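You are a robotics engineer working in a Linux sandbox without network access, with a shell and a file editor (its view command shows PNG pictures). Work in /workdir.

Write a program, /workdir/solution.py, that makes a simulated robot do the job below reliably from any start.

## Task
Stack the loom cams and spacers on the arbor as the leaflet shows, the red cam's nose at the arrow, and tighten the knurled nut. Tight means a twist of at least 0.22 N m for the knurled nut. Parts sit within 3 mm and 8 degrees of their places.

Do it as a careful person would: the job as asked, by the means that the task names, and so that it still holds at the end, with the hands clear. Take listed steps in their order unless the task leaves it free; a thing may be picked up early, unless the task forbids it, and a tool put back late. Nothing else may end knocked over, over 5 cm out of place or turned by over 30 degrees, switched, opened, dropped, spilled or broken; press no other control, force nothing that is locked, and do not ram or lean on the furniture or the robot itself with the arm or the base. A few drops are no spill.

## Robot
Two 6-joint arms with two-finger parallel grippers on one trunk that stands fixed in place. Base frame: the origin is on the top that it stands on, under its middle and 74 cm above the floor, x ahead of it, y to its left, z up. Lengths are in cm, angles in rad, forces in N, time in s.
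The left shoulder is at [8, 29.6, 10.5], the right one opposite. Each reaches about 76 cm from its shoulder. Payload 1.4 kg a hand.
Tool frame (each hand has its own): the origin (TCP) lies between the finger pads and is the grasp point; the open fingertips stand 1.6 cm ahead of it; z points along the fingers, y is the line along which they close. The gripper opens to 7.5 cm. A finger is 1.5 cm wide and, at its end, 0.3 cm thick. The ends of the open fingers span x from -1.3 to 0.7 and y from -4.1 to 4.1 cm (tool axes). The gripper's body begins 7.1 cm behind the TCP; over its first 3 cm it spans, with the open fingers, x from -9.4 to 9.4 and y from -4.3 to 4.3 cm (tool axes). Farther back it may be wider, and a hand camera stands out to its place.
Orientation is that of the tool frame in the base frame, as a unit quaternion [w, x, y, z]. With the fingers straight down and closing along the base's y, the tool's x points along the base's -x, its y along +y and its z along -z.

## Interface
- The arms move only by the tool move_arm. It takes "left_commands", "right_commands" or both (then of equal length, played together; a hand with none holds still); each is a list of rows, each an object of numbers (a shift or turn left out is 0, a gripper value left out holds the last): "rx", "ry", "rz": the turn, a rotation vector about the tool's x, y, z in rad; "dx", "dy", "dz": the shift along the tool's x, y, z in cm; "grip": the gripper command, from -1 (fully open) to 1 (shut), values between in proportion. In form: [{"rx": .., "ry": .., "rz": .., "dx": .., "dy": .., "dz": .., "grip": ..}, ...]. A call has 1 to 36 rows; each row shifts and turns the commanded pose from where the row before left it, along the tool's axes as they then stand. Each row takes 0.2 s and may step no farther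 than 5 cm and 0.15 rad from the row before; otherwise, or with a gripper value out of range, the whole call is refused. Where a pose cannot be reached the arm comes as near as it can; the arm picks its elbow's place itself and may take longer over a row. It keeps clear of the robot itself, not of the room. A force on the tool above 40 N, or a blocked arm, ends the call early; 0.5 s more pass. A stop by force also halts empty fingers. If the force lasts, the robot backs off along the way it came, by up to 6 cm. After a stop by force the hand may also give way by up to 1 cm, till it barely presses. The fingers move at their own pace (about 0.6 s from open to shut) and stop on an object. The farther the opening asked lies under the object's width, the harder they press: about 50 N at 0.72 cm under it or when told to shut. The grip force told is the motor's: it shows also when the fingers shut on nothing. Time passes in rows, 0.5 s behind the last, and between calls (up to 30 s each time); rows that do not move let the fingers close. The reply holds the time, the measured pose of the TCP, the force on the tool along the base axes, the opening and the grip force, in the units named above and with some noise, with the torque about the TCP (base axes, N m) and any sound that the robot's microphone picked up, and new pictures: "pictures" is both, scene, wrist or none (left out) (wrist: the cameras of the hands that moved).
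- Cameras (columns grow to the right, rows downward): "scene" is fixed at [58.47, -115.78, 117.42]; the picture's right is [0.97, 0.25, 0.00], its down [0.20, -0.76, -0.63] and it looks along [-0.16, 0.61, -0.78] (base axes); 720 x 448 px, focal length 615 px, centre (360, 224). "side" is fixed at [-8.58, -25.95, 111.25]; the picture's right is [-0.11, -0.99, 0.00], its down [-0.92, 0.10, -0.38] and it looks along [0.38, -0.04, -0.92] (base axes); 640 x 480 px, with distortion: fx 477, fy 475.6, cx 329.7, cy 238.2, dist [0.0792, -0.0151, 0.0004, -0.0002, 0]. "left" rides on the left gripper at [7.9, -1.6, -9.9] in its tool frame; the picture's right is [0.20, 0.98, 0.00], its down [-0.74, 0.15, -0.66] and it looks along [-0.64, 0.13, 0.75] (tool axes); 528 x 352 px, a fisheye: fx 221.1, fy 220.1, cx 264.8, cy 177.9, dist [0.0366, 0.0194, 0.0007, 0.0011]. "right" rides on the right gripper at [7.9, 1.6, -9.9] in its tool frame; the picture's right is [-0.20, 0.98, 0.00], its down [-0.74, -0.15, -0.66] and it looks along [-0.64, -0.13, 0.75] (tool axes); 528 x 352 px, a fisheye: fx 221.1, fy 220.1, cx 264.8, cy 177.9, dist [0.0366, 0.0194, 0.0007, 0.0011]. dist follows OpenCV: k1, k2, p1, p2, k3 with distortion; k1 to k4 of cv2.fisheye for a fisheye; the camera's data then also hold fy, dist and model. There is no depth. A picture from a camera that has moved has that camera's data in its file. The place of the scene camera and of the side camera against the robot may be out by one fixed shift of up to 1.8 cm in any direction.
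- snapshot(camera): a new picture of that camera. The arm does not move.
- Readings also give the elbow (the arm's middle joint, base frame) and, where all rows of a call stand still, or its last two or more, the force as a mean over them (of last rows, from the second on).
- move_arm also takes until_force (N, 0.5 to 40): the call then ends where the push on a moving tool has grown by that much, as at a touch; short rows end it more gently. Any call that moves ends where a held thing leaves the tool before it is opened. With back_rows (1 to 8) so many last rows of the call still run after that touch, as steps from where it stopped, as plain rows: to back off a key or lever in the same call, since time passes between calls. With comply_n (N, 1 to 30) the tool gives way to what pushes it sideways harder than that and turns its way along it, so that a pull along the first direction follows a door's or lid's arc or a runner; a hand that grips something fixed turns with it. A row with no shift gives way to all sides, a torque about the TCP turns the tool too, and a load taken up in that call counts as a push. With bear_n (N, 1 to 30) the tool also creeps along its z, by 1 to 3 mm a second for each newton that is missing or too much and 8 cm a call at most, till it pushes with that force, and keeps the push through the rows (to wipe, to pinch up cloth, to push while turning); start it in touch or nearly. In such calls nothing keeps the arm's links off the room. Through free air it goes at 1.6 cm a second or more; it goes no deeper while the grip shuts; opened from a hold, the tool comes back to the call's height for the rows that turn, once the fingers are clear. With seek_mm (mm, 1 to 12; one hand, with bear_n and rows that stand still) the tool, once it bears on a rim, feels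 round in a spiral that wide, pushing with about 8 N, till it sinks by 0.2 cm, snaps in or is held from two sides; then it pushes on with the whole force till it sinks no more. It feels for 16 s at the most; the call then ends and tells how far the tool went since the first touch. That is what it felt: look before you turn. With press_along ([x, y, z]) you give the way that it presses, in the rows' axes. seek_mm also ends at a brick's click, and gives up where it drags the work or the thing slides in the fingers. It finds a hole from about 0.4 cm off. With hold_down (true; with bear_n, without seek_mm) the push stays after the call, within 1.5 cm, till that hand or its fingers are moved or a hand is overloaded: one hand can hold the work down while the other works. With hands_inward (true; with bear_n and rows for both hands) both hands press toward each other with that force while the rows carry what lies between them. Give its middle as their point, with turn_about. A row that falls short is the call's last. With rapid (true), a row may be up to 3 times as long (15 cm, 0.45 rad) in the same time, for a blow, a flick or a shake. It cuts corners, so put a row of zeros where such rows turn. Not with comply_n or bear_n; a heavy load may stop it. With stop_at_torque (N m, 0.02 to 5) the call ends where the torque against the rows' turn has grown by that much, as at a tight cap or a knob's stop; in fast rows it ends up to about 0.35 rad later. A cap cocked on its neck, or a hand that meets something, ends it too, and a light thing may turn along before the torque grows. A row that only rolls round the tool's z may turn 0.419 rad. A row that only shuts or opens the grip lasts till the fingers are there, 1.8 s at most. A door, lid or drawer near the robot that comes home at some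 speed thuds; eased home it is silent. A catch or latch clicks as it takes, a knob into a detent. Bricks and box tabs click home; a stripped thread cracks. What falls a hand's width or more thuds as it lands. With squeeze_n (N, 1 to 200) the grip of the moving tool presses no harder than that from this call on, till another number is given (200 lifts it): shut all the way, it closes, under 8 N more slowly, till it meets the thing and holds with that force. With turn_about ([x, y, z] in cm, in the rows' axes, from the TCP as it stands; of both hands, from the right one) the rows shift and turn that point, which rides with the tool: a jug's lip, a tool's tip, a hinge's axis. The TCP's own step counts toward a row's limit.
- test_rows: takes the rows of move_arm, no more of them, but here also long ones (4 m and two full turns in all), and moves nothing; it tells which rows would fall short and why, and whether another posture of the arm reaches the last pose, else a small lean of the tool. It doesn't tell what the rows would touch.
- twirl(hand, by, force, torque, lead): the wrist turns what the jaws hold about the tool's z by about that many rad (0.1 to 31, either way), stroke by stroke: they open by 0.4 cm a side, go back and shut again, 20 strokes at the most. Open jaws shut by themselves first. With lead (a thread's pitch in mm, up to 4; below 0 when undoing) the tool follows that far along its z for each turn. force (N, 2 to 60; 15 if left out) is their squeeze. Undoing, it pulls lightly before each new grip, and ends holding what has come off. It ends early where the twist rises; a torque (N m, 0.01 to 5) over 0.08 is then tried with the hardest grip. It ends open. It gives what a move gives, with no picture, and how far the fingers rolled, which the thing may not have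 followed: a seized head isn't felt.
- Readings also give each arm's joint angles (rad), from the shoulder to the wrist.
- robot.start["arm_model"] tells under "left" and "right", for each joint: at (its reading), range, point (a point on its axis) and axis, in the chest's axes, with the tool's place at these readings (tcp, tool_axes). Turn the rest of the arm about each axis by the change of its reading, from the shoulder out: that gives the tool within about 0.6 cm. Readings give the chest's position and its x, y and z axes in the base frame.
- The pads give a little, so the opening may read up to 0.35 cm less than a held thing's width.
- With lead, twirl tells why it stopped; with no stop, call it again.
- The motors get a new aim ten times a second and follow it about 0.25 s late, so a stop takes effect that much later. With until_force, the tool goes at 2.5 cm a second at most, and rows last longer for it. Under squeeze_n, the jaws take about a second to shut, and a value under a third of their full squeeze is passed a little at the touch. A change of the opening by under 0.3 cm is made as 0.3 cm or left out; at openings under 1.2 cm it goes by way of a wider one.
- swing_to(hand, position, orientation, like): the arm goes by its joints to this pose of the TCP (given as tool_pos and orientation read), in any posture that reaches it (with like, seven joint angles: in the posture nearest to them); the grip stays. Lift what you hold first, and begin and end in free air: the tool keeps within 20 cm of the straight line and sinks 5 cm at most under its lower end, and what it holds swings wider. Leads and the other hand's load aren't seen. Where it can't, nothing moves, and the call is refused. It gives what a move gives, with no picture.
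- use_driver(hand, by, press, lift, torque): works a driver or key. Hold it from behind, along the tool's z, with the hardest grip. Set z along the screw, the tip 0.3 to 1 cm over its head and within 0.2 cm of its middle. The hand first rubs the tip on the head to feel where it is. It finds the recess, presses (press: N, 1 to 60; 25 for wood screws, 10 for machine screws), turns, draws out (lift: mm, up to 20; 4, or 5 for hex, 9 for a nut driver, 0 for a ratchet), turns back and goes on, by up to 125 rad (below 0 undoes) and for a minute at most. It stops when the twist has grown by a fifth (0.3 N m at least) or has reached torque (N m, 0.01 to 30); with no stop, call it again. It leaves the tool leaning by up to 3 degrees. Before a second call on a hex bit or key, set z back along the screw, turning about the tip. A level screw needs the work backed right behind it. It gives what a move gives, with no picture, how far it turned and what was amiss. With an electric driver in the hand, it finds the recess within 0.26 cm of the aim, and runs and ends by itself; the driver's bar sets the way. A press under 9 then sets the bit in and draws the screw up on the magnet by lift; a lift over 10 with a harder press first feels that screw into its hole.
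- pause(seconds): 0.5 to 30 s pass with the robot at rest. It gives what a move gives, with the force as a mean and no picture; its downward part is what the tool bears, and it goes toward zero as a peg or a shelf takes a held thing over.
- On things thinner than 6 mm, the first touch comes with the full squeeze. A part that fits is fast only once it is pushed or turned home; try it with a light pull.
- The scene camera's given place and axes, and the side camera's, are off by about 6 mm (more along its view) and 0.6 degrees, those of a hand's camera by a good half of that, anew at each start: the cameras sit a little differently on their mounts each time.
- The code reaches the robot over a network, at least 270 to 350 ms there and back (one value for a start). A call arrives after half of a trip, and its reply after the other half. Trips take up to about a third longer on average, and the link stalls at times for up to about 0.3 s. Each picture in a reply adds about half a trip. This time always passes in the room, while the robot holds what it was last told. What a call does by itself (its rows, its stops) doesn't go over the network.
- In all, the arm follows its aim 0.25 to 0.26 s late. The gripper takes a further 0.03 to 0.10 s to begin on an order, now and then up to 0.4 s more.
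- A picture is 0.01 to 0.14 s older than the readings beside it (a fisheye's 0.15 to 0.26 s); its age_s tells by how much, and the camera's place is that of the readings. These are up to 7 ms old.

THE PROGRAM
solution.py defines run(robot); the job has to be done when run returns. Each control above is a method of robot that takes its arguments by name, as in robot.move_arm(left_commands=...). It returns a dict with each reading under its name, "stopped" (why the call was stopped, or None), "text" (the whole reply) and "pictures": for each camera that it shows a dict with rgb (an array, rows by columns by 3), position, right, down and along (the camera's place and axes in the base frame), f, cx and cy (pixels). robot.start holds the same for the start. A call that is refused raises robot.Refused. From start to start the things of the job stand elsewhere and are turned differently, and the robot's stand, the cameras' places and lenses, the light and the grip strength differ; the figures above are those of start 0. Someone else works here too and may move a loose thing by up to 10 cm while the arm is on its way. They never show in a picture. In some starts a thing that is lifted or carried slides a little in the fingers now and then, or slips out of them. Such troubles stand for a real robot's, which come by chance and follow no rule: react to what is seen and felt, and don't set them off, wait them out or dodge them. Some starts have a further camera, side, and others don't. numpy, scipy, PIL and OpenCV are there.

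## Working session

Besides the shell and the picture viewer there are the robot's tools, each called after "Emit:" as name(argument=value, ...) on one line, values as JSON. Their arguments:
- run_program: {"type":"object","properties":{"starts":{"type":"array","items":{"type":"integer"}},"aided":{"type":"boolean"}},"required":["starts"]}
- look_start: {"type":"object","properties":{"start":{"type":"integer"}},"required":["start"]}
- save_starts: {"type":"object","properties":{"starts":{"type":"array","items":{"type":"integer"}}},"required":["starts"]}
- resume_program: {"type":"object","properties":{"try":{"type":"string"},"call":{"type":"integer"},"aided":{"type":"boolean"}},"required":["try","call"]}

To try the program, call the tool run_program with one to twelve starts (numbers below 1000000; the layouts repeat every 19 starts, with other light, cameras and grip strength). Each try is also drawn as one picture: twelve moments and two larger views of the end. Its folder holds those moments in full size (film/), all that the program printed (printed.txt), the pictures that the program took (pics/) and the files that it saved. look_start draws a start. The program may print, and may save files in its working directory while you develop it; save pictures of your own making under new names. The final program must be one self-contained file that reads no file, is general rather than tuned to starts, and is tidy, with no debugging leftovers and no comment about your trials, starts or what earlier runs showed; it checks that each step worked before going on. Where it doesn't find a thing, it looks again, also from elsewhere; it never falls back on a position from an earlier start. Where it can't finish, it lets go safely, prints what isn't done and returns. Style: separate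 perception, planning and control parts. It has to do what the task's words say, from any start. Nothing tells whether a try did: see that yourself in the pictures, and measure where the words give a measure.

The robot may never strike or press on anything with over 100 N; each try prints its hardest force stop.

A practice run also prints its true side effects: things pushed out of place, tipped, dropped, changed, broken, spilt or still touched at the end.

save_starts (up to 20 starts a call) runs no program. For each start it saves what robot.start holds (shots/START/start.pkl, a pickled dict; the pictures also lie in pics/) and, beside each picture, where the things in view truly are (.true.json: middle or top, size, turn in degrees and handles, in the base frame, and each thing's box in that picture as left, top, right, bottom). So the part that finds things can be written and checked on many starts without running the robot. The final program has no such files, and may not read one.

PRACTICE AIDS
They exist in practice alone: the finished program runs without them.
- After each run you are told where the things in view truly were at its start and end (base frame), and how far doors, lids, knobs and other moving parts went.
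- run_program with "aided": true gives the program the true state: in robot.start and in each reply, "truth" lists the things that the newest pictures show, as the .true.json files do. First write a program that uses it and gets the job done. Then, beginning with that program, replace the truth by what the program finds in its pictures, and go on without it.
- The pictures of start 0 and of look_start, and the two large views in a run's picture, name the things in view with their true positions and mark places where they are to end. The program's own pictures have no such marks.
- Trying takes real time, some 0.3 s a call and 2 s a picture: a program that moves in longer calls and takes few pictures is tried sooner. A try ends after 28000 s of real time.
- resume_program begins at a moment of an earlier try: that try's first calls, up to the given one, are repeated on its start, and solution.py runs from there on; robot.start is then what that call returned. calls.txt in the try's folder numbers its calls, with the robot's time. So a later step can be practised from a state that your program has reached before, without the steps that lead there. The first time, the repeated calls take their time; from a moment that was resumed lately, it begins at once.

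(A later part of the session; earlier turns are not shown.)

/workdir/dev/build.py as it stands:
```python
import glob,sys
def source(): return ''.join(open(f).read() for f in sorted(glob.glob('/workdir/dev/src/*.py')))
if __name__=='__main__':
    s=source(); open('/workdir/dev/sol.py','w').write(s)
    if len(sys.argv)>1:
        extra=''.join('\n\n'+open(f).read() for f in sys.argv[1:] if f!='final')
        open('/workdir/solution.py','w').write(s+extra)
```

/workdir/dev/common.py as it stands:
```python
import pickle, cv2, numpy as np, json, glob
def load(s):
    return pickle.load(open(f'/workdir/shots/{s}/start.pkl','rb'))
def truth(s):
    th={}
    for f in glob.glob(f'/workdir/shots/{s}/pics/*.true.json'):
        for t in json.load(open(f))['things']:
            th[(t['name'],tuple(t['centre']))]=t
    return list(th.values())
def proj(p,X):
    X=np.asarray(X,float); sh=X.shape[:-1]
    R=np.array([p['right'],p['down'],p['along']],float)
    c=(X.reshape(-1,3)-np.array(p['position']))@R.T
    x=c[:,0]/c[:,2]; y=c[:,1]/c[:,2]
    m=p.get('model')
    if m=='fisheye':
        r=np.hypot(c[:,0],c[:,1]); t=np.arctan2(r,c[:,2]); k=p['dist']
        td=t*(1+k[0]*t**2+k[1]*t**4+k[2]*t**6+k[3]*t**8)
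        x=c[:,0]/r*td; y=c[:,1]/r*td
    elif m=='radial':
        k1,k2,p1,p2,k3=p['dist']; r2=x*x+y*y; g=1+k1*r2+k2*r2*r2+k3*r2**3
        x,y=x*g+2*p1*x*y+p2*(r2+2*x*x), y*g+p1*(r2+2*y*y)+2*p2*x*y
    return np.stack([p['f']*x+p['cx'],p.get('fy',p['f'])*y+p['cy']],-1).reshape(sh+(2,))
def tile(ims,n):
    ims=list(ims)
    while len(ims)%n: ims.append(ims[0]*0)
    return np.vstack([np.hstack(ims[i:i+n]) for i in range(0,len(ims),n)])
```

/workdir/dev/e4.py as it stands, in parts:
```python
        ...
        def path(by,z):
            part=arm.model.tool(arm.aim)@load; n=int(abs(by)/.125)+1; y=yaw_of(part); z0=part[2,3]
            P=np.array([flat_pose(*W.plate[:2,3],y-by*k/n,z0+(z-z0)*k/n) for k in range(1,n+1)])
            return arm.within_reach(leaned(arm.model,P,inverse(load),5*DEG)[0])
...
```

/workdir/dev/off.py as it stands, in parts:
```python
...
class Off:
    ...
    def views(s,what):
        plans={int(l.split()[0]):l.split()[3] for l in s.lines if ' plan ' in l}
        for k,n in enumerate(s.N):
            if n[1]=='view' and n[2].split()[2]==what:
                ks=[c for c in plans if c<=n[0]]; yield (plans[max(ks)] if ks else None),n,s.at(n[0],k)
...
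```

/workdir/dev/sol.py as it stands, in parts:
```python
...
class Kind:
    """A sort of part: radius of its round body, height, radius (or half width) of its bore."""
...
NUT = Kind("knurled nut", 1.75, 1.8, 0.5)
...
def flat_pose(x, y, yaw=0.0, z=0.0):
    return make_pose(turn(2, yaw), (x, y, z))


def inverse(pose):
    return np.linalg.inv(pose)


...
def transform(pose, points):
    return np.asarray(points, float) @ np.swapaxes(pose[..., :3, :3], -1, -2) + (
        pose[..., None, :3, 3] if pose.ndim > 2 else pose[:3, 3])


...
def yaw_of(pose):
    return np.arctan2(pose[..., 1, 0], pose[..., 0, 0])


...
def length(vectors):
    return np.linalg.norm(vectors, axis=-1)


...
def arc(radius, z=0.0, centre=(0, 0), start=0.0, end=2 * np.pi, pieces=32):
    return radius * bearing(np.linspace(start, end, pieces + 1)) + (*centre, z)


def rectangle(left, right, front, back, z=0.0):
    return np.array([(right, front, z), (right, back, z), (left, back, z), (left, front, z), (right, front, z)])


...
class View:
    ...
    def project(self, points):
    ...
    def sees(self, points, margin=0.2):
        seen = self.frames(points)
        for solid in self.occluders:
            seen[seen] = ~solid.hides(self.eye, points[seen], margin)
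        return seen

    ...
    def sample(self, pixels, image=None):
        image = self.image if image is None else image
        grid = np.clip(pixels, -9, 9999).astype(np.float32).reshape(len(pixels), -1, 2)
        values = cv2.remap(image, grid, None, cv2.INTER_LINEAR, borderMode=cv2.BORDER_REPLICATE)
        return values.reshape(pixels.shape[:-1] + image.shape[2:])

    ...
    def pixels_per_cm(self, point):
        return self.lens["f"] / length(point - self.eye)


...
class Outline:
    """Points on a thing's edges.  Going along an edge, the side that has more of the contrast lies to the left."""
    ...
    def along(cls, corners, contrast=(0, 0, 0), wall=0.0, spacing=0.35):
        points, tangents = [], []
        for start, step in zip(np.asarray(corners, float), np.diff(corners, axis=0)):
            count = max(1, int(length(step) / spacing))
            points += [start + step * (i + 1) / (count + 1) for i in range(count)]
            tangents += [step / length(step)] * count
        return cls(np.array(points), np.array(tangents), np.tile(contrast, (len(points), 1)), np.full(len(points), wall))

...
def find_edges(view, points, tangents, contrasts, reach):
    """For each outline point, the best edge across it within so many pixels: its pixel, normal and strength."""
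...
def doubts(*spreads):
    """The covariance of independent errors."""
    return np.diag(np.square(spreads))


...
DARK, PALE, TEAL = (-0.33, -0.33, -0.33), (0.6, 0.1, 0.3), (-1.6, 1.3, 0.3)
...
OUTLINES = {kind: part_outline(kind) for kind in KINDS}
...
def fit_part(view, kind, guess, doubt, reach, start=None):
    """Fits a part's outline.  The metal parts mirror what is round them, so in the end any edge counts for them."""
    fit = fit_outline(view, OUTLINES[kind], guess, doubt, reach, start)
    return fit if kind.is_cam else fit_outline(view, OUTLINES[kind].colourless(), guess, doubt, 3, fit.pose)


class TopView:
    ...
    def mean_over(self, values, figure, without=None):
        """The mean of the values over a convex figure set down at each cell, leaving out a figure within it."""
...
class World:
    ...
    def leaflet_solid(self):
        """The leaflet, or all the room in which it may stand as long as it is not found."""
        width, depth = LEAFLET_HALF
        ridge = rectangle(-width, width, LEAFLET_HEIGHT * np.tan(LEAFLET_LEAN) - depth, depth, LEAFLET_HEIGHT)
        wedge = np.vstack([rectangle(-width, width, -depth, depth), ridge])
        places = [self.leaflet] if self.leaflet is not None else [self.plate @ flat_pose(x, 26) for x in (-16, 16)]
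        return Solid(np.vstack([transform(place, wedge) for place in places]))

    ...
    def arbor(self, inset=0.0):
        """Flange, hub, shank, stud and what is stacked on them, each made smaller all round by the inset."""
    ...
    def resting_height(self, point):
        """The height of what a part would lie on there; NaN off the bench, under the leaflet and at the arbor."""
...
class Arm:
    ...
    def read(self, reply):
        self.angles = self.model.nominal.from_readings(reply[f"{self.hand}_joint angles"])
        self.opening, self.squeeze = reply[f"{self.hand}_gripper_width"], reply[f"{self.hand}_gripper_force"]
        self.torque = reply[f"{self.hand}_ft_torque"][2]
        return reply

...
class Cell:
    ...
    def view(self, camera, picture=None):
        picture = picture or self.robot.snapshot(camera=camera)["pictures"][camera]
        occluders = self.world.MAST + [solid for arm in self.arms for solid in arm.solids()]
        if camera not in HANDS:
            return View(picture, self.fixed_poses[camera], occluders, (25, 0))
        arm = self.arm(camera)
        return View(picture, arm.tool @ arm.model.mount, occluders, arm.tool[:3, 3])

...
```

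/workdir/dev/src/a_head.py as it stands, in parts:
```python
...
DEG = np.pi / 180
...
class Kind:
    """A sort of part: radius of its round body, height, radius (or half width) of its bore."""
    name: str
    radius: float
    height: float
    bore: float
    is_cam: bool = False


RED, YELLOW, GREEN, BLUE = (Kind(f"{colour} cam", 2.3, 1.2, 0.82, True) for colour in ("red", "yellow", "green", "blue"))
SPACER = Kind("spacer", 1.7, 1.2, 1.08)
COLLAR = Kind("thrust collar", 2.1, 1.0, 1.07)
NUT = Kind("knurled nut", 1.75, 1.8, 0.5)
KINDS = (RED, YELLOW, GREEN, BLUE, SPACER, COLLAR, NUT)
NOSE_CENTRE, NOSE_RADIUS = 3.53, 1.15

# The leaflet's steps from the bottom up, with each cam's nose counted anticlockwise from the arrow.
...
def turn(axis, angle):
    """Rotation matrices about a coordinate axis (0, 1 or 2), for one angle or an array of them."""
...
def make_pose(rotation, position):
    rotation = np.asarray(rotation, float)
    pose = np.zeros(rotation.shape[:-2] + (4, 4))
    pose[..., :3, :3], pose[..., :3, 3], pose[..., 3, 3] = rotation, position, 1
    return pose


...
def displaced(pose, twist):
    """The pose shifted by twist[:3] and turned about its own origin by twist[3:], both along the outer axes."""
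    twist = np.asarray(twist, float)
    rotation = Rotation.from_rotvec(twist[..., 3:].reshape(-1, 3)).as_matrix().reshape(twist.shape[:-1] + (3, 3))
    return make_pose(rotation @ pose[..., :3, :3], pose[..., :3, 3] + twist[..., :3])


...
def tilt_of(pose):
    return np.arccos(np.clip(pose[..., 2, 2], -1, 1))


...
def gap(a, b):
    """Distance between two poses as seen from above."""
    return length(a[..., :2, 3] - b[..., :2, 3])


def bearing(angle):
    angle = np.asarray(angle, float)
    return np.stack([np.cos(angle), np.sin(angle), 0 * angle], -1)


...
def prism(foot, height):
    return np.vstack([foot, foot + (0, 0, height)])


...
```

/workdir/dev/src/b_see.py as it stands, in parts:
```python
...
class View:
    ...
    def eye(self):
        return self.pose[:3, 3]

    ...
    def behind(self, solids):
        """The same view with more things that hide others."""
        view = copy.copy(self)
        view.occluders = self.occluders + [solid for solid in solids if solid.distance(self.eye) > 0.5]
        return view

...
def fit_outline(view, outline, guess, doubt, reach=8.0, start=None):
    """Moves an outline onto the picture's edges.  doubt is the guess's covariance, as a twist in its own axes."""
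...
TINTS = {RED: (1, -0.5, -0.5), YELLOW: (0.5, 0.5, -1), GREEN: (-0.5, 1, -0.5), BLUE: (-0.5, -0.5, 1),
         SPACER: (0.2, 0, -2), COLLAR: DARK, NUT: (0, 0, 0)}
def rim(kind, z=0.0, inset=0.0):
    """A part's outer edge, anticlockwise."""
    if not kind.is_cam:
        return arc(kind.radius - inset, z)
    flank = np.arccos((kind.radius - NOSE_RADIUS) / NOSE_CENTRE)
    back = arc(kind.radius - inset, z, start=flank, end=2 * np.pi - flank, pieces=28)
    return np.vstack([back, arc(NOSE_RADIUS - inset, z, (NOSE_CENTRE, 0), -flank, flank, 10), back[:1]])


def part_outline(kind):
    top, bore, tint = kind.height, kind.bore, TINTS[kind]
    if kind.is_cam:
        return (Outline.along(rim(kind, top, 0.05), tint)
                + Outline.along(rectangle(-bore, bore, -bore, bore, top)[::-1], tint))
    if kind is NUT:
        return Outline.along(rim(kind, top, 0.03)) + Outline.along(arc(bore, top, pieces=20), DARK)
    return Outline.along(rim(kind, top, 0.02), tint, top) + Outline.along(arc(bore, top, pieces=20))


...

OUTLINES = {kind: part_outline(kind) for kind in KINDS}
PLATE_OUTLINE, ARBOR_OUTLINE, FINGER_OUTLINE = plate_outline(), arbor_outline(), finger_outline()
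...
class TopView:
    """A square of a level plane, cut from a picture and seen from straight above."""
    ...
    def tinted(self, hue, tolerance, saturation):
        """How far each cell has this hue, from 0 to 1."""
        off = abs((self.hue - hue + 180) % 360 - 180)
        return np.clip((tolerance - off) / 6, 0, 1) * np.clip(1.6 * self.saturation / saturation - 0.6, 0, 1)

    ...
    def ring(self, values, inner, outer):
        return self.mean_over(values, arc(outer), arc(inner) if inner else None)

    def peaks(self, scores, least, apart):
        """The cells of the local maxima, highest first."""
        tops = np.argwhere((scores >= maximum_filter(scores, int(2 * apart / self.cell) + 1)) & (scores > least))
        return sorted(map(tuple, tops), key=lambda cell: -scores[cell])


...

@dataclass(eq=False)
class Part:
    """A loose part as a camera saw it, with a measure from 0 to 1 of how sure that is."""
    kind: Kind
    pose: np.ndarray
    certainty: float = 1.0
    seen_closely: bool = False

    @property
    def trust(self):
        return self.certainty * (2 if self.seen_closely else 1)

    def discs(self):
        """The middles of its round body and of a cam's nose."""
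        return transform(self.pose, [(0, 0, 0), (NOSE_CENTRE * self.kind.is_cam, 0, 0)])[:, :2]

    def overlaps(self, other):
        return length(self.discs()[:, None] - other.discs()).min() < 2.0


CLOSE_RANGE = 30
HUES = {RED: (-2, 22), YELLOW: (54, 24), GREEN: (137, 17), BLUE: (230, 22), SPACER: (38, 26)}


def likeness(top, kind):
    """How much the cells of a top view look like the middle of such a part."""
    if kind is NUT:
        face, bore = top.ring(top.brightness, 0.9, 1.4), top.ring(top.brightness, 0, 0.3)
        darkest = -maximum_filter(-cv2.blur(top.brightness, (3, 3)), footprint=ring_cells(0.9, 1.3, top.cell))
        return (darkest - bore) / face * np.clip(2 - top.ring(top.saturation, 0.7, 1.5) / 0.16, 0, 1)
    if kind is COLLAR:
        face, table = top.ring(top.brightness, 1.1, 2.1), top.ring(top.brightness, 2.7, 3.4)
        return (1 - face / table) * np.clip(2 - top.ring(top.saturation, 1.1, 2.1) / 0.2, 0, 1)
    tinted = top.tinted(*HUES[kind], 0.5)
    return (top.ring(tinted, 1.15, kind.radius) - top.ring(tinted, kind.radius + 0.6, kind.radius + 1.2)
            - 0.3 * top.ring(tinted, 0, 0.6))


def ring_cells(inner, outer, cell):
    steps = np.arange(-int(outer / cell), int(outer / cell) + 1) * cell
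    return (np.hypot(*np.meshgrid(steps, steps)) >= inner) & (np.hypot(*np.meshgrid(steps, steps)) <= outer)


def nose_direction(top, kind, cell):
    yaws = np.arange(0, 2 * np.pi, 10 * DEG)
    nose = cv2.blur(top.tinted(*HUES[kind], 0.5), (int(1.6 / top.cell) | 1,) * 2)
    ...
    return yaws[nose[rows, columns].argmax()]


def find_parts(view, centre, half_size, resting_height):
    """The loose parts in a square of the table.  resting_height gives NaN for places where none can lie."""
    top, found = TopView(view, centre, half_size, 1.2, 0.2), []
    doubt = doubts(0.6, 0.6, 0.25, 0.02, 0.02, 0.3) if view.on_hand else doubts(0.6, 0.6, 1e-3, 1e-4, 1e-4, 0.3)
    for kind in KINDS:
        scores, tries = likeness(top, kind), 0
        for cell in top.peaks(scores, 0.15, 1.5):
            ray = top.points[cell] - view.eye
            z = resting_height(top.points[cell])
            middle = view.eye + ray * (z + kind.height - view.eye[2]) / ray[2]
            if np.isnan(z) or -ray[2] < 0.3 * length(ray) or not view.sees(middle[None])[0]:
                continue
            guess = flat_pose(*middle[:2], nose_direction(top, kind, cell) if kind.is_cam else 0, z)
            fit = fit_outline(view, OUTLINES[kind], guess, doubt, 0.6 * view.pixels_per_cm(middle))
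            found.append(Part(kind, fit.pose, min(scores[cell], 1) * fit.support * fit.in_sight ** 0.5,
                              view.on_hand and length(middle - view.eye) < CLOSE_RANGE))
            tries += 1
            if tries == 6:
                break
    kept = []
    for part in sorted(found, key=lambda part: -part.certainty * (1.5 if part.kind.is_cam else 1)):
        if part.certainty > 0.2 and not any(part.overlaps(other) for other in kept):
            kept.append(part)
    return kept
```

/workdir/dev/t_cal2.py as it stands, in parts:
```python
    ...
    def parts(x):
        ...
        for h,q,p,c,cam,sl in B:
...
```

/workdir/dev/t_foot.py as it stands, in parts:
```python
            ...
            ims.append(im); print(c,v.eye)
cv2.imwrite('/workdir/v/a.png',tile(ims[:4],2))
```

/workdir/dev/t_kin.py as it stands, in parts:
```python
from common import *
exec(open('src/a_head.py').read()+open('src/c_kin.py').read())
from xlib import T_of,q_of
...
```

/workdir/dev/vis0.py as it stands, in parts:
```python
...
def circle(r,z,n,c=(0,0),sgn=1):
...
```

View /workdir/runs/024_start11/film.png

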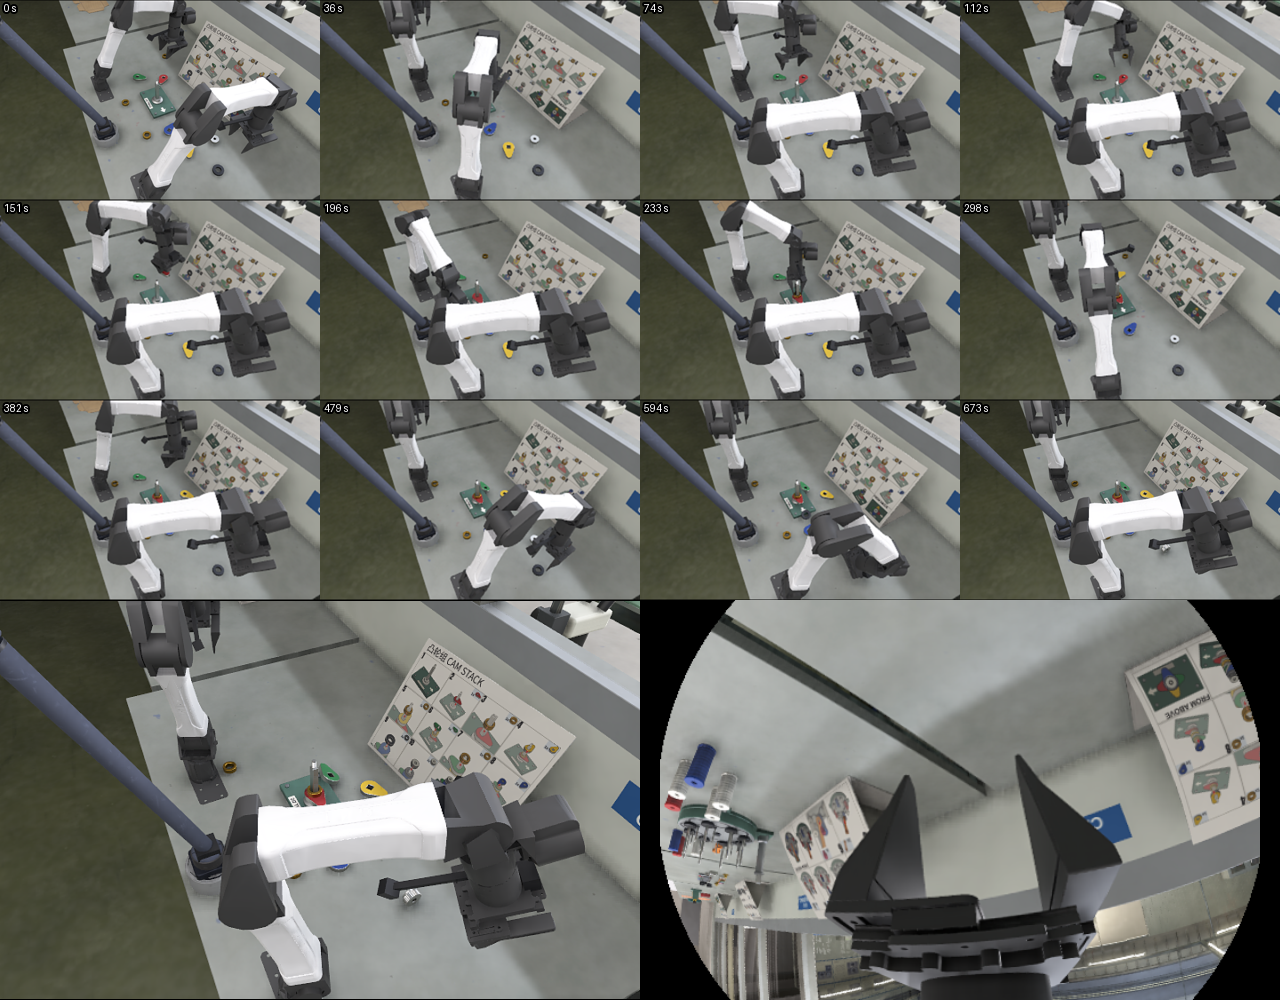

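```bash
cd /workdir/dev; export OMP_NUM_THREADS=1 OPENBLAS_NUM_THREADS=1; cat > t_odd0.py <<'E'
from off import *
ims=[]
for run in ('024_start10','024_start11','024_start12'):
    O=Off(run)
    for _,n,v in O.views('odd'):
        p=np.array([float(x) for x in n[2].split('[')[1].split(']')[0].split()])
        if length(p-O.J.world.plate[:3,3])<1: continue
        c=v.project(p+(0,0,1.3)); im=cv2.resize(cv2.getRectSubPix(np.ascontiguousarray(v.lens['rgb'][:,:,::-1]),(100,100),tuple(map(float,c))),(200,200),interpolation=cv2.INTER_CUBIC)
        cv2.putText(im,f'{run[-2:]} {n[0]}',(3,12),0,.4,(0,0,255)); ims.append(im)
cv2.imwrite('/workdir/v/a.png',tile(ims,6))
E
python t_odd0.py
```

```text
(no output)
```

View /workdir/v/a.png

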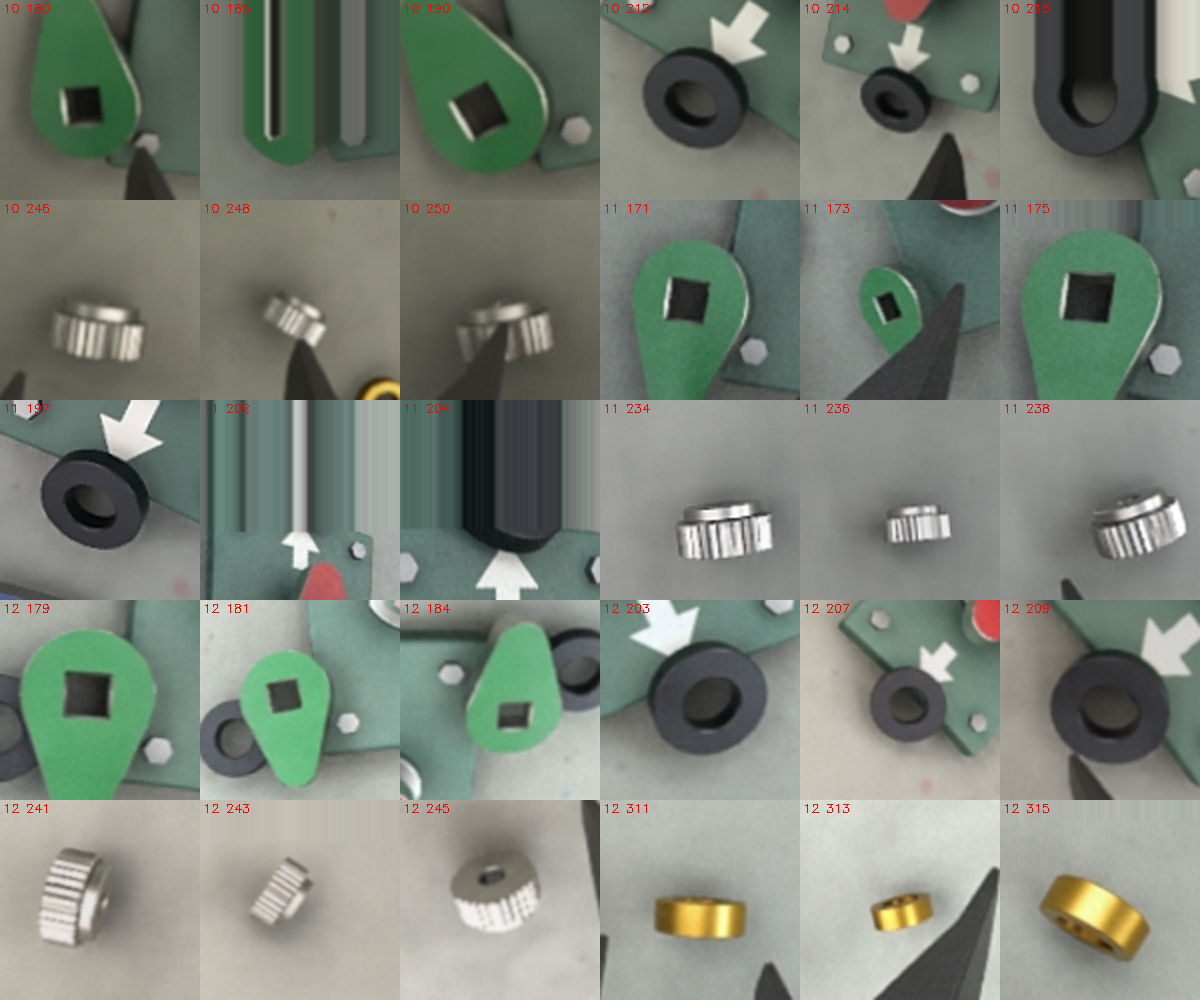

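```bash
cd /workdir/dev; ls ../runs/022_start9 ../runs/024_start12; export OMP_NUM_THREADS=1 OPENBLAS_NUM_THREADS=1; cat > t_nut.py <<'E'
from off import *
ims=[]
O=Off('022_start9')
for what in ('sight','load'):
  for k,n,v in O.views(what):
    if k=='knurled' and n[0]>340:
        P=n[5][0]; c=v.project(transform(P,(0,0,1.2))); T=[t['tilt'] for t in O.truth if 'nut' in t['name']]
        im=cv2.resize(cv2.getRectSubPix(np.ascontiguousarray(v.lens['rgb'][:,:,::-1]),(80,80),tuple(map(float,c))),(200,200),interpolation=cv2.INTER_CUBIC)
        cv2.putText(im,f'{what} {n[0]} {T}',(3,12),0,.4,(0,0,255)); ims.append((n[0],im))
cv2.imwrite('/workdir/v/a.png',tile([i for _,i in sorted(ims,key=lambda x:x[0])],7))
E
python t_nut.py; grep -h placed ../runs/022_start*/say.txt | awk '{print $4}' | tr '\n' ' '; for s in 1 4 5 6 16; do grep placed ../runs/022_start$s/say.txt | tail -1; done
```

```text
../runs/022_start9:
calls.txt
film
film.png
log.pkl
pics
printed.txt
say.txt
solution.py

../runs/024_start12:
calls.txt
film
film.png
log.pkl
pics
printed.txt
say.txt
solution.py
1.00 0.67 1.00 0.90 0.90 0.73 1.00 0.94 0.71 1.00 0.75 1.00 0.97 0.96 0.88 1.00 0.88 0.81 1.00 0.72 0.96 0.71 1.00 0.92 0.92 0.71 1.00 0.86 0.85 1.00 0.68 1.00 0.95 0.90 0.79 1.00 0.90 0.87 1.00 0.78 1.00 0.92 0.87 0.85 1.00 0.90 0.90 0.93 0.76 1.00 0.95 0.97 1.00 0.62 1.00 0.95 0.98 0.90 1.00 0.80 588 t1372 placed 0.71 1.00 [-0.01  0.02 -0.1  -0.64 -0.41  0.  ]
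628 t1264 placed 0.85 1.00 [ 0.02 -0.01 -0.06  0.4   0.25  0.  ]
744 t1491 placed 0.87 1.00 [ 0.02 -0.02 -0.04  0.48 -0.02  0.  ]
556 t1080 placed 0.90 1.00 [ 0.05  0.03 -0.14 -0.63  0.75  0.  ]
592 t1252 placed 0.81 1.00 [ 0.06  0.02 -0.   -0.55  0.99  0.  ]
```

View /workdir/v/a.png

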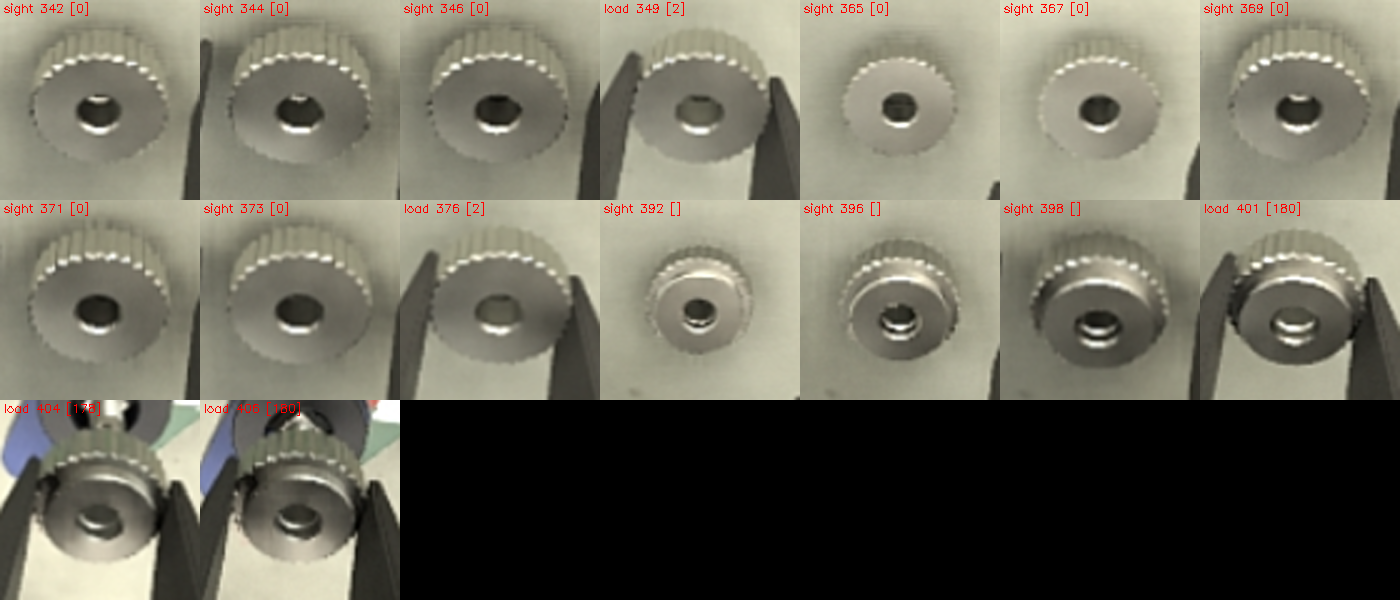

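```bash
cd /workdir/dev; export OMP_NUM_THREADS=1 OPENBLAS_NUM_THREADS=1; cat > t_nut2.py <<'E'
from off import *
UP=Kind('knurled nut',1.7501,1.8,.5)
import os
D=[]
if not os.path.exists('nut.pkl'):
  for run in ('013_start0','013_start8','013_start15','020_start2','020_start1','020_start4','020_start16','022_start1','022_start4','022_start5','022_start6','022_start16','022_start9'):
    O=Off(run)
    for what in ('sight','load'):
      for k,n,v in O.views(what):
        if k=='knurled':
            P=n[5][0]
            if what=='sight': P=flat_pose(*P[:2,3],yaw_of(P),0)
            D.append((run,n[0],what,v,P,run=='022_start9' and n[0]>385))
  pickle.dump(D,open('nut.pkl','wb'))
D=pickle.load(open('nut.pkl','rb'))
OUTLINES[UP]=Outline.along(arc(1.39,1.8))+Outline.along(arc(.58,1.8,pieces=20),DARK)
def strength(v,pose,r):
    O=Outline.along(arc(r,1.8)); P=transform(pose,O.points); s=find_edges(v,P,O.tangents@pose[:3,:3].T,O.contrasts,1.0)[2]; return np.median(s[v.sees(P)])
if __name__=='__main__':
  R=[]
  for run,c,what,v,P,up in D:
    d=doubts(.5,.5,.25,.015,.015,1e-3) if what=='sight' else doubts(.2,.2,.2,.02,.02,1e-3)
    a,b=(fit_part(v,k,P,d,.6*v.pixels_per_cm(P[:3,3])) for k in (NUT,UP))
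    R.append((up,a.support,b.support,strength(v,a.pose,1.72),strength(v,b.pose,1.39),(inverse(P)@b.pose)[2,3]))
    if up or b.support>a.support-.1: print(run,c,what,np.array(R[-1]))
  R=np.array(R); print(len(R),np.percentile(R[R[:,0]==0],[0,5,50,95,100],axis=0))
E
python t_nut2.py
```

```text
013_start15 347 sight [ 0.    0.69  0.6   0.28  0.02 -0.16]
022_start9 392 sight [1.   0.73 0.83 0.1  0.1  0.06]
022_start9 396 sight [ 1.    0.71  0.87  0.14  0.14 -0.03]
022_start9 398 sight [ 1.    0.75  0.85  0.11  0.08 -0.03]
022_start9 401 load [1.   0.69 0.81 0.22 0.22 0.18]
022_start9 404 load [1.   0.69 0.81 0.17 0.17 0.25]
022_start9 406 load [1.   0.69 0.85 0.14 0.19 0.32]
147 [[ 0.    0.56  0.17  0.05  0.   -0.4 ]
 [ 0.    0.64  0.27  0.07  0.   -0.19]
 [ 0.    0.81  0.4   0.16  0.01  0.  ]
 [ 0.    0.94  0.54  0.38  0.03  0.41]
 [ 0.    1.    0.79  0.53  0.27  0.52]]
```

```bash
cd /workdir/dev; export OMP_NUM_THREADS=1 OPENBLAS_NUM_THREADS=1; cp -r src src_024; python - <<'E'
p='src/a_head.py'; s=open(p).read()
s=s.replace('''    is_cam: bool = False
''','''    is_cam: bool = False

    @property
    def flank(self):
        """The bearing, from a cam's nose, in which its straight side faces."""
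        return np.arccos((self.radius - NOSE_RADIUS) / NOSE_CENTRE)
''')
s=s.replace('''KINDS = (RED, YELLOW, GREEN, BLUE, SPACER, COLLAR, NUT)
NOSE_CENTRE, NOSE_RADIUS = 3.53, 1.15
''','''UPTURNED_NUT = replace(NUT, bore=0.58)  # it shows the boss and the countersink of its underside
KINDS = (RED, YELLOW, GREEN, BLUE, SPACER, COLLAR, NUT)
NOSE_CENTRE, NOSE_RADIUS = 3.53, 1.15
BOSS_RADIUS, BOSS_HEIGHT = 1.42, 0.55
''')
open(p,'w').write(s)
p='src/b_see.py'; s=open(p).read()
s=s.replace('''    flank = np.arccos((kind.radius - NOSE_RADIUS) / NOSE_CENTRE)
    back = arc(kind.radius - inset, z, start=flank, end=2 * np.pi - flank, pieces=28)
    return np.vstack([back, arc(NOSE_RADIUS - inset, z, (NOSE_CENTRE, 0), -flank, flank, 10), back[:1]])
''','''    back = arc(kind.radius - inset, z, start=kind.flank, end=2 * np.pi - kind.flank, pieces=28)
    return np.vstack([back, arc(NOSE_RADIUS - inset, z, (NOSE_CENTRE, 0), -kind.flank, kind.flank, 10), back[:1]])
''')
s=s.replace('''    top, bore, tint = kind.height, kind.bore, TINTS[kind]
    if kind.is_cam:''','''    top, bore, tint = kind.height, kind.bore, TINTS.get(kind)
    if kind.is_cam:''')
s=s.replace('''    if kind is NUT:
        return Outline.along(rim(kind, top, 0.03)) + Outline.along(arc(bore, top, pieces=20), DARK)
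''','''    if kind.name == NUT.name:
        face = kind.radius if kind is NUT else BOSS_RADIUS
        return Outline.along(arc(face - 0.03, top)) + Outline.along(arc(bore, top, pieces=20), DARK)
''')
s=s.replace("OUTLINES = {kind: part_outline(kind) for kind in KINDS}","OUTLINES = {kind: part_outline(kind) for kind in (*KINDS, UPTURNED_NUT)}")
a=s.index("@dataclass(eq=False)\nclass Part:")
s=s[:a]+'''@dataclass(eq=False)
class Part:
    """A loose part as a camera saw it, with a measure from 0 to 1 of how sure that is."""
    kind: Kind
    pose: np.ndarray
    certainty: float = 1.0
    seen_closely: bool = False

    @property
    def trust(self):
        return self.certainty * (2 if self.seen_closely else 1)

    @property
    def askew(self):
        """Whether it leans on something or stands on its edge."""
        return tilt_of(self.pose) > 10 * DEG

    @property
    def stands(self):
        return tilt_of(self.pose) > 65 * DEG

    def discs(self):
        """The middles of its round body and of a cam's nose."""
        half = self.kind.height / 2
        return transform(self.pose, [(0, 0, half), (NOSE_CENTRE * self.kind.is_cam, 0, half)])[:, :2]

    def overlaps(self, other):
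        return length(self.discs()[:, None] - other.discs()).min() < 2.0


def fit_leaning(view, kind, guesses):
    """The best fit of a part whose tilt and height are not known well."""
    doubt = doubts(0.6, 0.6, 0.4, 0.15, 0.15, 0.3 if kind.is_cam else 1e-3)
    return max((fit_part(view, kind, guess, doubt, 0.6 * view.pixels_per_cm(guess[:3, 3])) for guess in guesses),
               key=lambda fit: fit.support)


def on_edge(kind):
    """The pose of a part that stands on its edge at the origin, with its upper face turned along x."""
    return make_pose(turn(1, 90 * DEG) @ turn(2, -kind.flank), (-kind.height / 2, 0, kind.radius))


def fit_standing(view, kind, guesses):
    """The best fit of the silhouette of a part that stands on its edge."""
    foot = BOSS_HEIGHT if kind is NUT else 0
    body = [prism(rim(kind, foot), kind.height - foot)] + [arc(BOSS_RADIUS)] * (kind is NUT)
    corners, fits = transform(on_edge(kind), np.vstack(body)), []
    doubt = doubts(0.6, 0.6, 0.25 if view.on_hand else 1e-3, 0.02, 0.02, 0.3)
    for guess in guesses:
        place = pose = guess @ inverse(on_edge(kind))
        for reach in (0.7 * view.pixels_per_cm(place[:3, 3]), 3):
            hull = ConvexHull(view.project(transform(pose, corners))).vertices[::-1]
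            fit = fit_outline(view, Outline.along(corners[[*hull, hull[0]]], TINTS[kind]), place, doubt, reach, pose)
            pose = fit.pose
        fits.append(replace(fit, pose=pose @ on_edge(kind)))
    return max(fits, key=lambda fit: fit.support)


def which_way_up(view, fit, guess, doubt):
    """The nut's kind, upright or upturned, and the fit that goes with it, given its fit as an upright one."""
    other = fit_part(view, UPTURNED_NUT, guess, doubt, 0.6 * view.pixels_per_cm(guess[:3, 3]))
    return (UPTURNED_NUT, other) if other.support > max(fit.support, 0.7) else (NUT, fit)


CLOSE_RANGE = 30
'''+s[s.index("HUES = {RED"):]
s=s.replace('''def ring_cells(''','''def standing_likeness(top, kind):
    """How much the cells of a top view look like the middle of such a part on its edge."""
    if kind in HUES:
        marks = top.tinted(*HUES[kind], 0.5)
    else:
        marks = abs(np.log((top.brightness + 0.1) / (top.ring(top.brightness, 0, 3) + 0.1))) * (top.saturation < 0.25)
    return 2 * (top.ring(marks, 0, 1.2) - top.ring(marks, kind.radius + 1, kind.radius + 1.6))


def ring_cells(''')
a=s.index("def find_parts(")
s=s[:a]+'''def find_parts(view, centre, half_size, resting_height, wanted=None):
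    """The loose parts in a square of the table.  The wanted kind is also looked for where it lies the wrong way.

    resting_height gives NaN for places where no part can lie.
    """
    top, found = TopView(view, centre, half_size, 1.2, 0.2), []
    doubt = doubts(0.6, 0.6, 0.25, 0.02, 0.02, 0.3) if view.on_hand else doubts(0.6, 0.6, 1e-3, 1e-4, 1e-4, 0.3)

    def places(scores, height):
        """The peaks of the scores: each one's cell, and the place on the bench under what it shows at this height."""
        for cell in top.peaks(scores, 0.15, 1.5):
            ray, z = top.points[cell] - view.eye, resting_height(top.points[cell])
            middle = view.eye + ray * (z + height - view.eye[2]) / ray[2]
            if not np.isnan(z) and -ray[2] > 0.3 * length(ray) and view.sees(middle[None])[0]:
                yield cell, flat_pose(*middle[:2], 0, z)

    def is_close(pose):
        return view.on_hand and length(pose[:3, 3] - view.eye) < CLOSE_RANGE

    for kind in KINDS:
        scores = likeness(top, kind)
        for cell, place in itertools.islice(places(scores, kind.height), 6):
            guess = place @ flat_pose(0, 0, nose_direction(top, kind, cell) if kind.is_cam else 0)
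            seen_as, fit = kind, fit_outline(view, OUTLINES[kind], guess, doubt, 0.6 * view.pixels_per_cm(guess[:3, 3]))
            if kind is wanted and is_close(guess):
                if kind is NUT:
                    seen_as, fit = which_way_up(view, fit, guess, doubt)
                support = fit_part(view, seen_as, guess, doubt, 3, fit.pose).support
                if support < 0.75:
                    leans = np.c_[np.tile((0, 0, 0.7), (6, 1)), 25 * DEG * bearing(np.arange(0, 360, 60) * DEG)]
                    leaning = fit_leaning(view, seen_as, displaced(guess, leans))
                    fit = leaning if leaning.support > max(support + 0.15, 0.75) else fit
            found.append(Part(seen_as, fit.pose, min(scores[cell], 1) * fit.support * fit.in_sight ** 0.5, is_close(guess)))
    for _, place in itertools.islice(places(standing_likeness(top, wanted), wanted.radius), 6) if wanted else ():
        if not any(part.certainty > 0.5 and gap(part.pose, place) < 2.5 for part in found):
            headings = np.arange(0, 360 if wanted is NUT or wanted.is_cam else 180, 30) * DEG
            fit = fit_standing(view, wanted, place @ make_pose(turn(2, headings), (0, 0, 0)) @ on_edge(wanted))
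            found.append(Part(wanted, fit.pose, 0.48 * (fit.support * fit.in_sight) ** 2, is_close(place)))
    kept = []
    for part in sorted(found, key=lambda part: -part.certainty * (1.5 if part.kind.is_cam else 1)):
        if part.certainty > 0.2 and not any(part.overlaps(other) for other in kept):
            kept.append(part)
    return kept
'''
open(p,'w').write(s)
E
python build.py; cat > t_odd1.py <<'E'
from off import *
import time
ims=[]
WANT={'green':GREEN,'collar':COLLAR,'nut':NUT,'spacer':SPACER}
def draw(v,p,parts,text):
    sc=2; im=cv2.resize(np.ascontiguousarray(v.lens['rgb'][:,:,::-1]),None,fx=sc,fy=sc,interpolation=cv2.INTER_CUBIC)
    for q in parts:
        for z,col in ((0,(255,0,0)),(q.kind.height,(255,0,255))):
            for u in v.project(transform(q.pose,rim(q.kind,z))): cv2.circle(im,tuple(np.int32(u*sc+.5)),1,col,-1)
    im=cv2.getRectSubPix(im,(200,200),tuple(map(float,v.project(p+(0,0,1.3))*sc))); cv2.putText(im,text,(3,12),0,.4,(0,0,255)); return im
if __name__=='__main__':
  for run in ('024_start10','024_start11','024_start12'):
    O=Off(run); W=O.J.world; tags=[(int(l.split()[0]),l.split('[')[0].split()[-1]) for l in O.lines if l and l.split()[2] in('lean','nut','spacer','tumble')]
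    for _,n,v in O.views('odd'):
        p=np.array([float(x) for x in n[2].split('[')[1].split(']')[0].split()])
        if length(p-W.plate[:3,3])<1: continue
        kind=WANT[[t for c,t in tags if c>=n[0]][0]]; t=time.time()
        v=v.behind(W.arbor()[2:]+[W.leaflet_solid()]); F=find_parts(v,v.eye,26,W.resting_height,kind); near=[q for q in F if length(q.pose[:2,3]-p[:2])<3.5]
        print(run,n[0],kind.name,round(time.time()-t,1),[(q.kind.name[:3],round(tilt_of(q.pose)/DEG),round(q.certainty,2)) for q in near],'others',[(q.kind.name[:3],round(tilt_of(q.pose)/DEG),round(q.certainty,2)) for q in F if q not in near and q.askew])
        ims.append(draw(v,p,near,f'{run[-2:]} {n[0]}'))
  cv2.imwrite('/workdir/v/a.png',tile(ims,6))
E
python t_odd1.py
```

```text
024_start10 180 green cam 1.0 [('gre', 25, np.float64(0.76))] others []
024_start10 185 green cam 0.3 [] others []
024_start10 190 green cam 0.8 [('gre', 24, np.float64(0.75))] others []
024_start10 212 thrust collar 1.1 [('thr', 30, np.float64(0.66))] others []
024_start10 214 thrust collar 1.3 [('thr', 30, np.float64(0.68))] others []
024_start10 216 thrust collar 1.5 [] others []
024_start10 246 knurled nut 1.5 [] others []
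024_start10 248 knurled nut 1.3 [] others []
024_start10 250 knurled nut 1.6 [] others []
024_start11 171 green cam 0.9 [('gre', 26, np.float64(0.76))] others []
024_start11 173 green cam 0.8 [('gre', 24, np.float64(0.41))] others []
024_start11 175 green cam 0.8 [('gre', 26, np.float64(0.65))] others []
024_start11 197 thrust collar 1.0 [('thr', 29, np.float64(0.69))] others []
024_start11 202 thrust collar 1.3 [] others []
024_start11 204 thrust collar 1.6 [] others []
024_start11 234 knurled nut 1.5 [('knu', 91, np.float64(0.31))] others []
024_start11 236 knurled nut 1.6 [('knu', 89, np.float64(0.22))] others []
024_start11 238 knurled nut 1.5 [('knu', 89, np.float64(0.35))] others []
024_start12 179 green cam 0.6 [('gre', 1, np.float64(0.85))] others []
024_start12 181 green cam 0.6 [('gre', 0, np.float64(0.81))] others []
024_start12 184 green cam 0.8 [('gre', 2, np.float64(0.74))] others []
024_start12 203 thrust collar 1.3 [('thr', 27, np.float64(0.65))] others []
024_start12 207 thrust collar 1.2 [('thr', 26, np.float64(0.63))] others []
024_start12 209 thrust collar 1.3 [('thr', 28, np.float64(0.55))] others []
024_start12 241 knurled nut 1.6 [] others []
024_start12 243 knurled nut 1.6 [('knu', 90, np.float64(0.3))] others []
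024_start12 245 knurled nut 1.7 [('knu', 90, np.float64(0.24))] others [('knu', 90, np.float64(0.2))]
024_start12 311 spacer 0.7 [('spa', 89, np.float64(0.46))] others []
024_start12 313 spacer 0.4 [('spa', 89, np.float64(0.3))] others []
024_start12 315 spacer 0.4 [] others []
```

View /workdir/v/a.png

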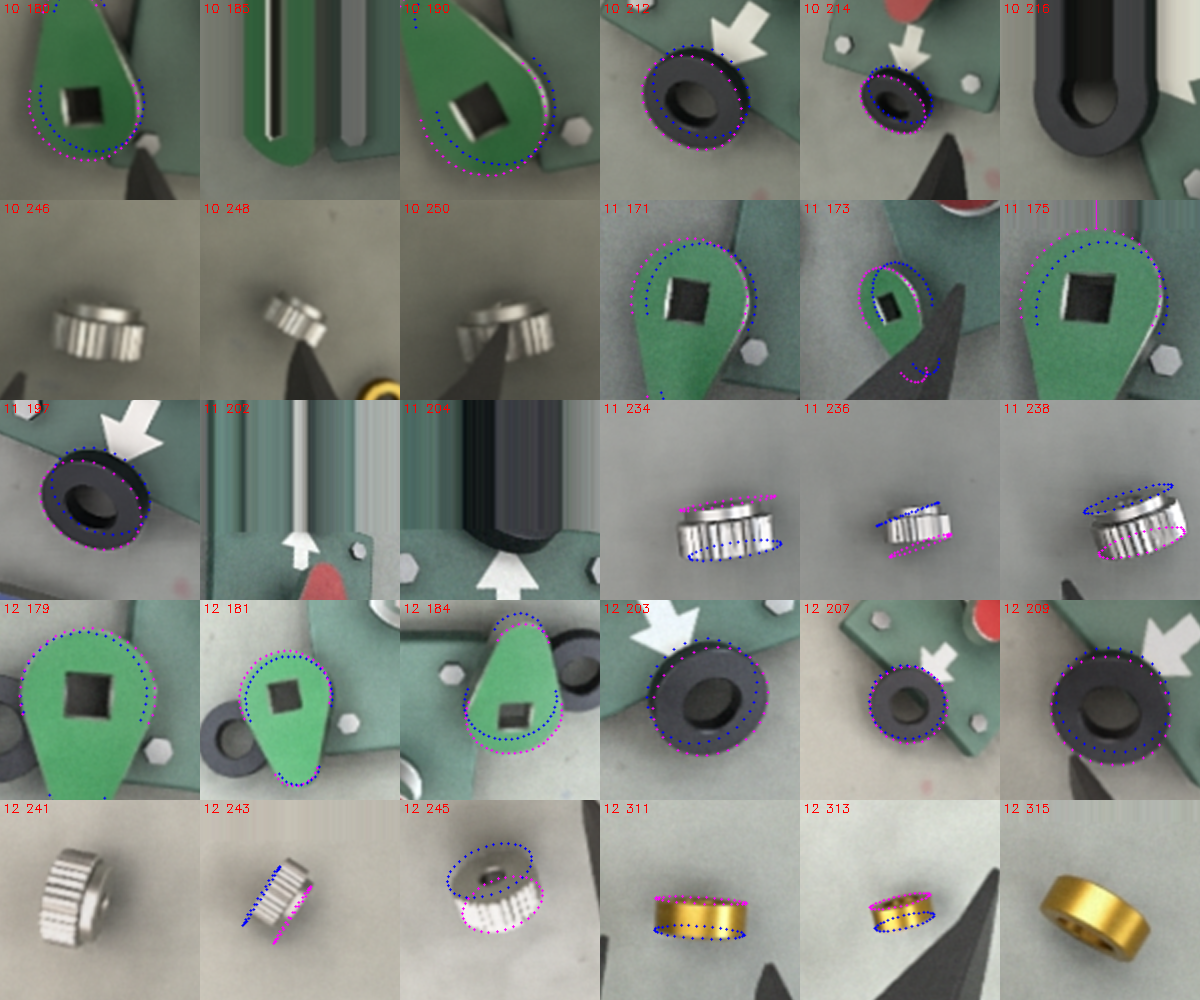

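```bash
cd /workdir/dev; export OMP_NUM_THREADS=1 OPENBLAS_NUM_THREADS=1; cat > t_odd2.py <<'E'
from t_odd1 import *
def standing_scores(view, top, kind):
    if kind is NUT:
        grey = view.image.mean(2) ** (1/view.GAMMA) + 0.1
        ripple = abs(cv2.blur(grey,(2,2)) / cv2.blur(grey, (6, 6)) - 1)
        marks = np.minimum(view.sample(view.project(top.points), cv2.blur(ripple, (3, 3))) / 0.06, 1)
    elif kind is COLLAR:
        marks = np.clip(2.5 - 4 * top.brightness, 0, 1)
    else:
        marks = top.tinted(*HUES[kind], 0.5)
    body = rectangle(-0.6, 0.6, -kind.radius, kind.radius)
    return np.array([top.mean_over(marks, body @ spin.T) - top.mean_over(marks, rectangle(-2,2,-kind.radius-1.2,kind.radius+1.2) @ spin.T, body @ spin.T) for spin in turn(2, H)]),marks
H=np.arange(0,180,10)*DEG
for run in ('024_start10','024_start11','024_start12'):
    O=Off(run); W=O.J.world; tags=[(int(l.split()[0]),l.split('[')[0].split()[-1]) for l in O.lines if l and l.split()[2] in('lean','nut','spacer','tumble')]
    for _,n,v in O.views('odd'):
        p=np.array([float(x) for x in n[2].split('[')[1].split(']')[0].split()])
        if length(p-W.plate[:3,3])<1: continue
        kind=WANT[[t for c,t in tags if c>=n[0]][0]]
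        if kind not in (NUT,SPACER): continue
        v=v.behind(W.arbor()[2:]+[W.leaflet_solid()]); top=TopView(v,v.eye,26,2.4,.2); S,marks=standing_scores(v,top,kind); out=[]; parts=[]
        for cell in top.peaks(S.max(0),.2,2.5):
            q=top.points[cell]
            if np.isnan(W.resting_height(q)) or not v.sees(q[None])[0] or length(q-v.eye)>30: continue
            h=H[S[:,cell[0],cell[1]].argmax()]; d=length((q-p)[:2]); out.append((round(float(d),1),round(float(S.max(0)[cell]),2),round(float(S.max(0)[cell]-S.min(0)[cell]),2)))
            if d<3: parts.append(Part(kind,flat_pose(*q[:2],h,2.4-kind.radius)@on_edge(kind)))
        print(run,n[0],kind.name,out[:5]); ims.append(draw(v,p,parts,f'{run[-2:]} {n[0]}')); ims.append(cv2.cvtColor(cv2.resize(np.uint8(255*marks),(200,200)),cv2.COLOR_GRAY2BGR))
cv2.imwrite('/workdir/v/a.png',tile(ims,6))
E
python t_odd2.py
```

```text
024_start10 246 knurled nut [(1.3, 0.74, 0.33), (14.0, 0.68, 0.52), (12.8, 0.68, 0.5), (20.4, 0.59, 0.42), (8.3, 0.57, 0.32)]
024_start10 248 knurled nut [(0.7, 0.65, 0.35), (13.0, 0.61, 0.38), (7.8, 0.56, 0.34)]
024_start10 250 knurled nut [(13.0, 0.63, 0.48), (14.3, 0.62, 0.48), (20.6, 0.62, 0.36), (8.5, 0.56, 0.38), (16.0, 0.54, 0.51)]
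024_start11 234 knurled nut [(1.6, 0.8, 0.41), (20.6, 0.58, 0.43), (21.5, 0.49, 0.29), (17.7, 0.42, 0.28)]
024_start11 236 knurled nut [(1.7, 0.73, 0.36), (22.2, 0.58, 0.39), (23.4, 0.57, 0.49)]
024_start11 238 knurled nut [(1.7, 0.74, 0.34), (26.0, 0.61, 0.53), (20.7, 0.57, 0.33), (26.6, 0.56, 0.52), (21.1, 0.55, 0.4)]
024_start12 241 knurled nut [(0.9, 0.71, 0.32), (20.8, 0.61, 0.44), (21.9, 0.5, 0.43), (15.1, 0.44, 0.35)]
024_start12 243 knurled nut [(0.9, 0.72, 0.35), (23.3, 0.56, 0.39), (12.4, 0.52, 0.5)]
024_start12 245 knurled nut [(15.3, 0.57, 0.54), (17.0, 0.56, 0.44), (17.8, 0.49, 0.41), (0.6, 0.48, 0.15), (11.4, 0.46, 0.25)]
024_start12 311 spacer [(0.6, 0.84, 0.54), (12.2, 0.65, 0.35)]
024_start12 313 spacer [(0.7, 0.9, 0.56), (14.7, 0.48, 0.45)]
024_start12 315 spacer [(0.8, 0.83, 0.51), (11.9, 0.64, 0.34)]
```

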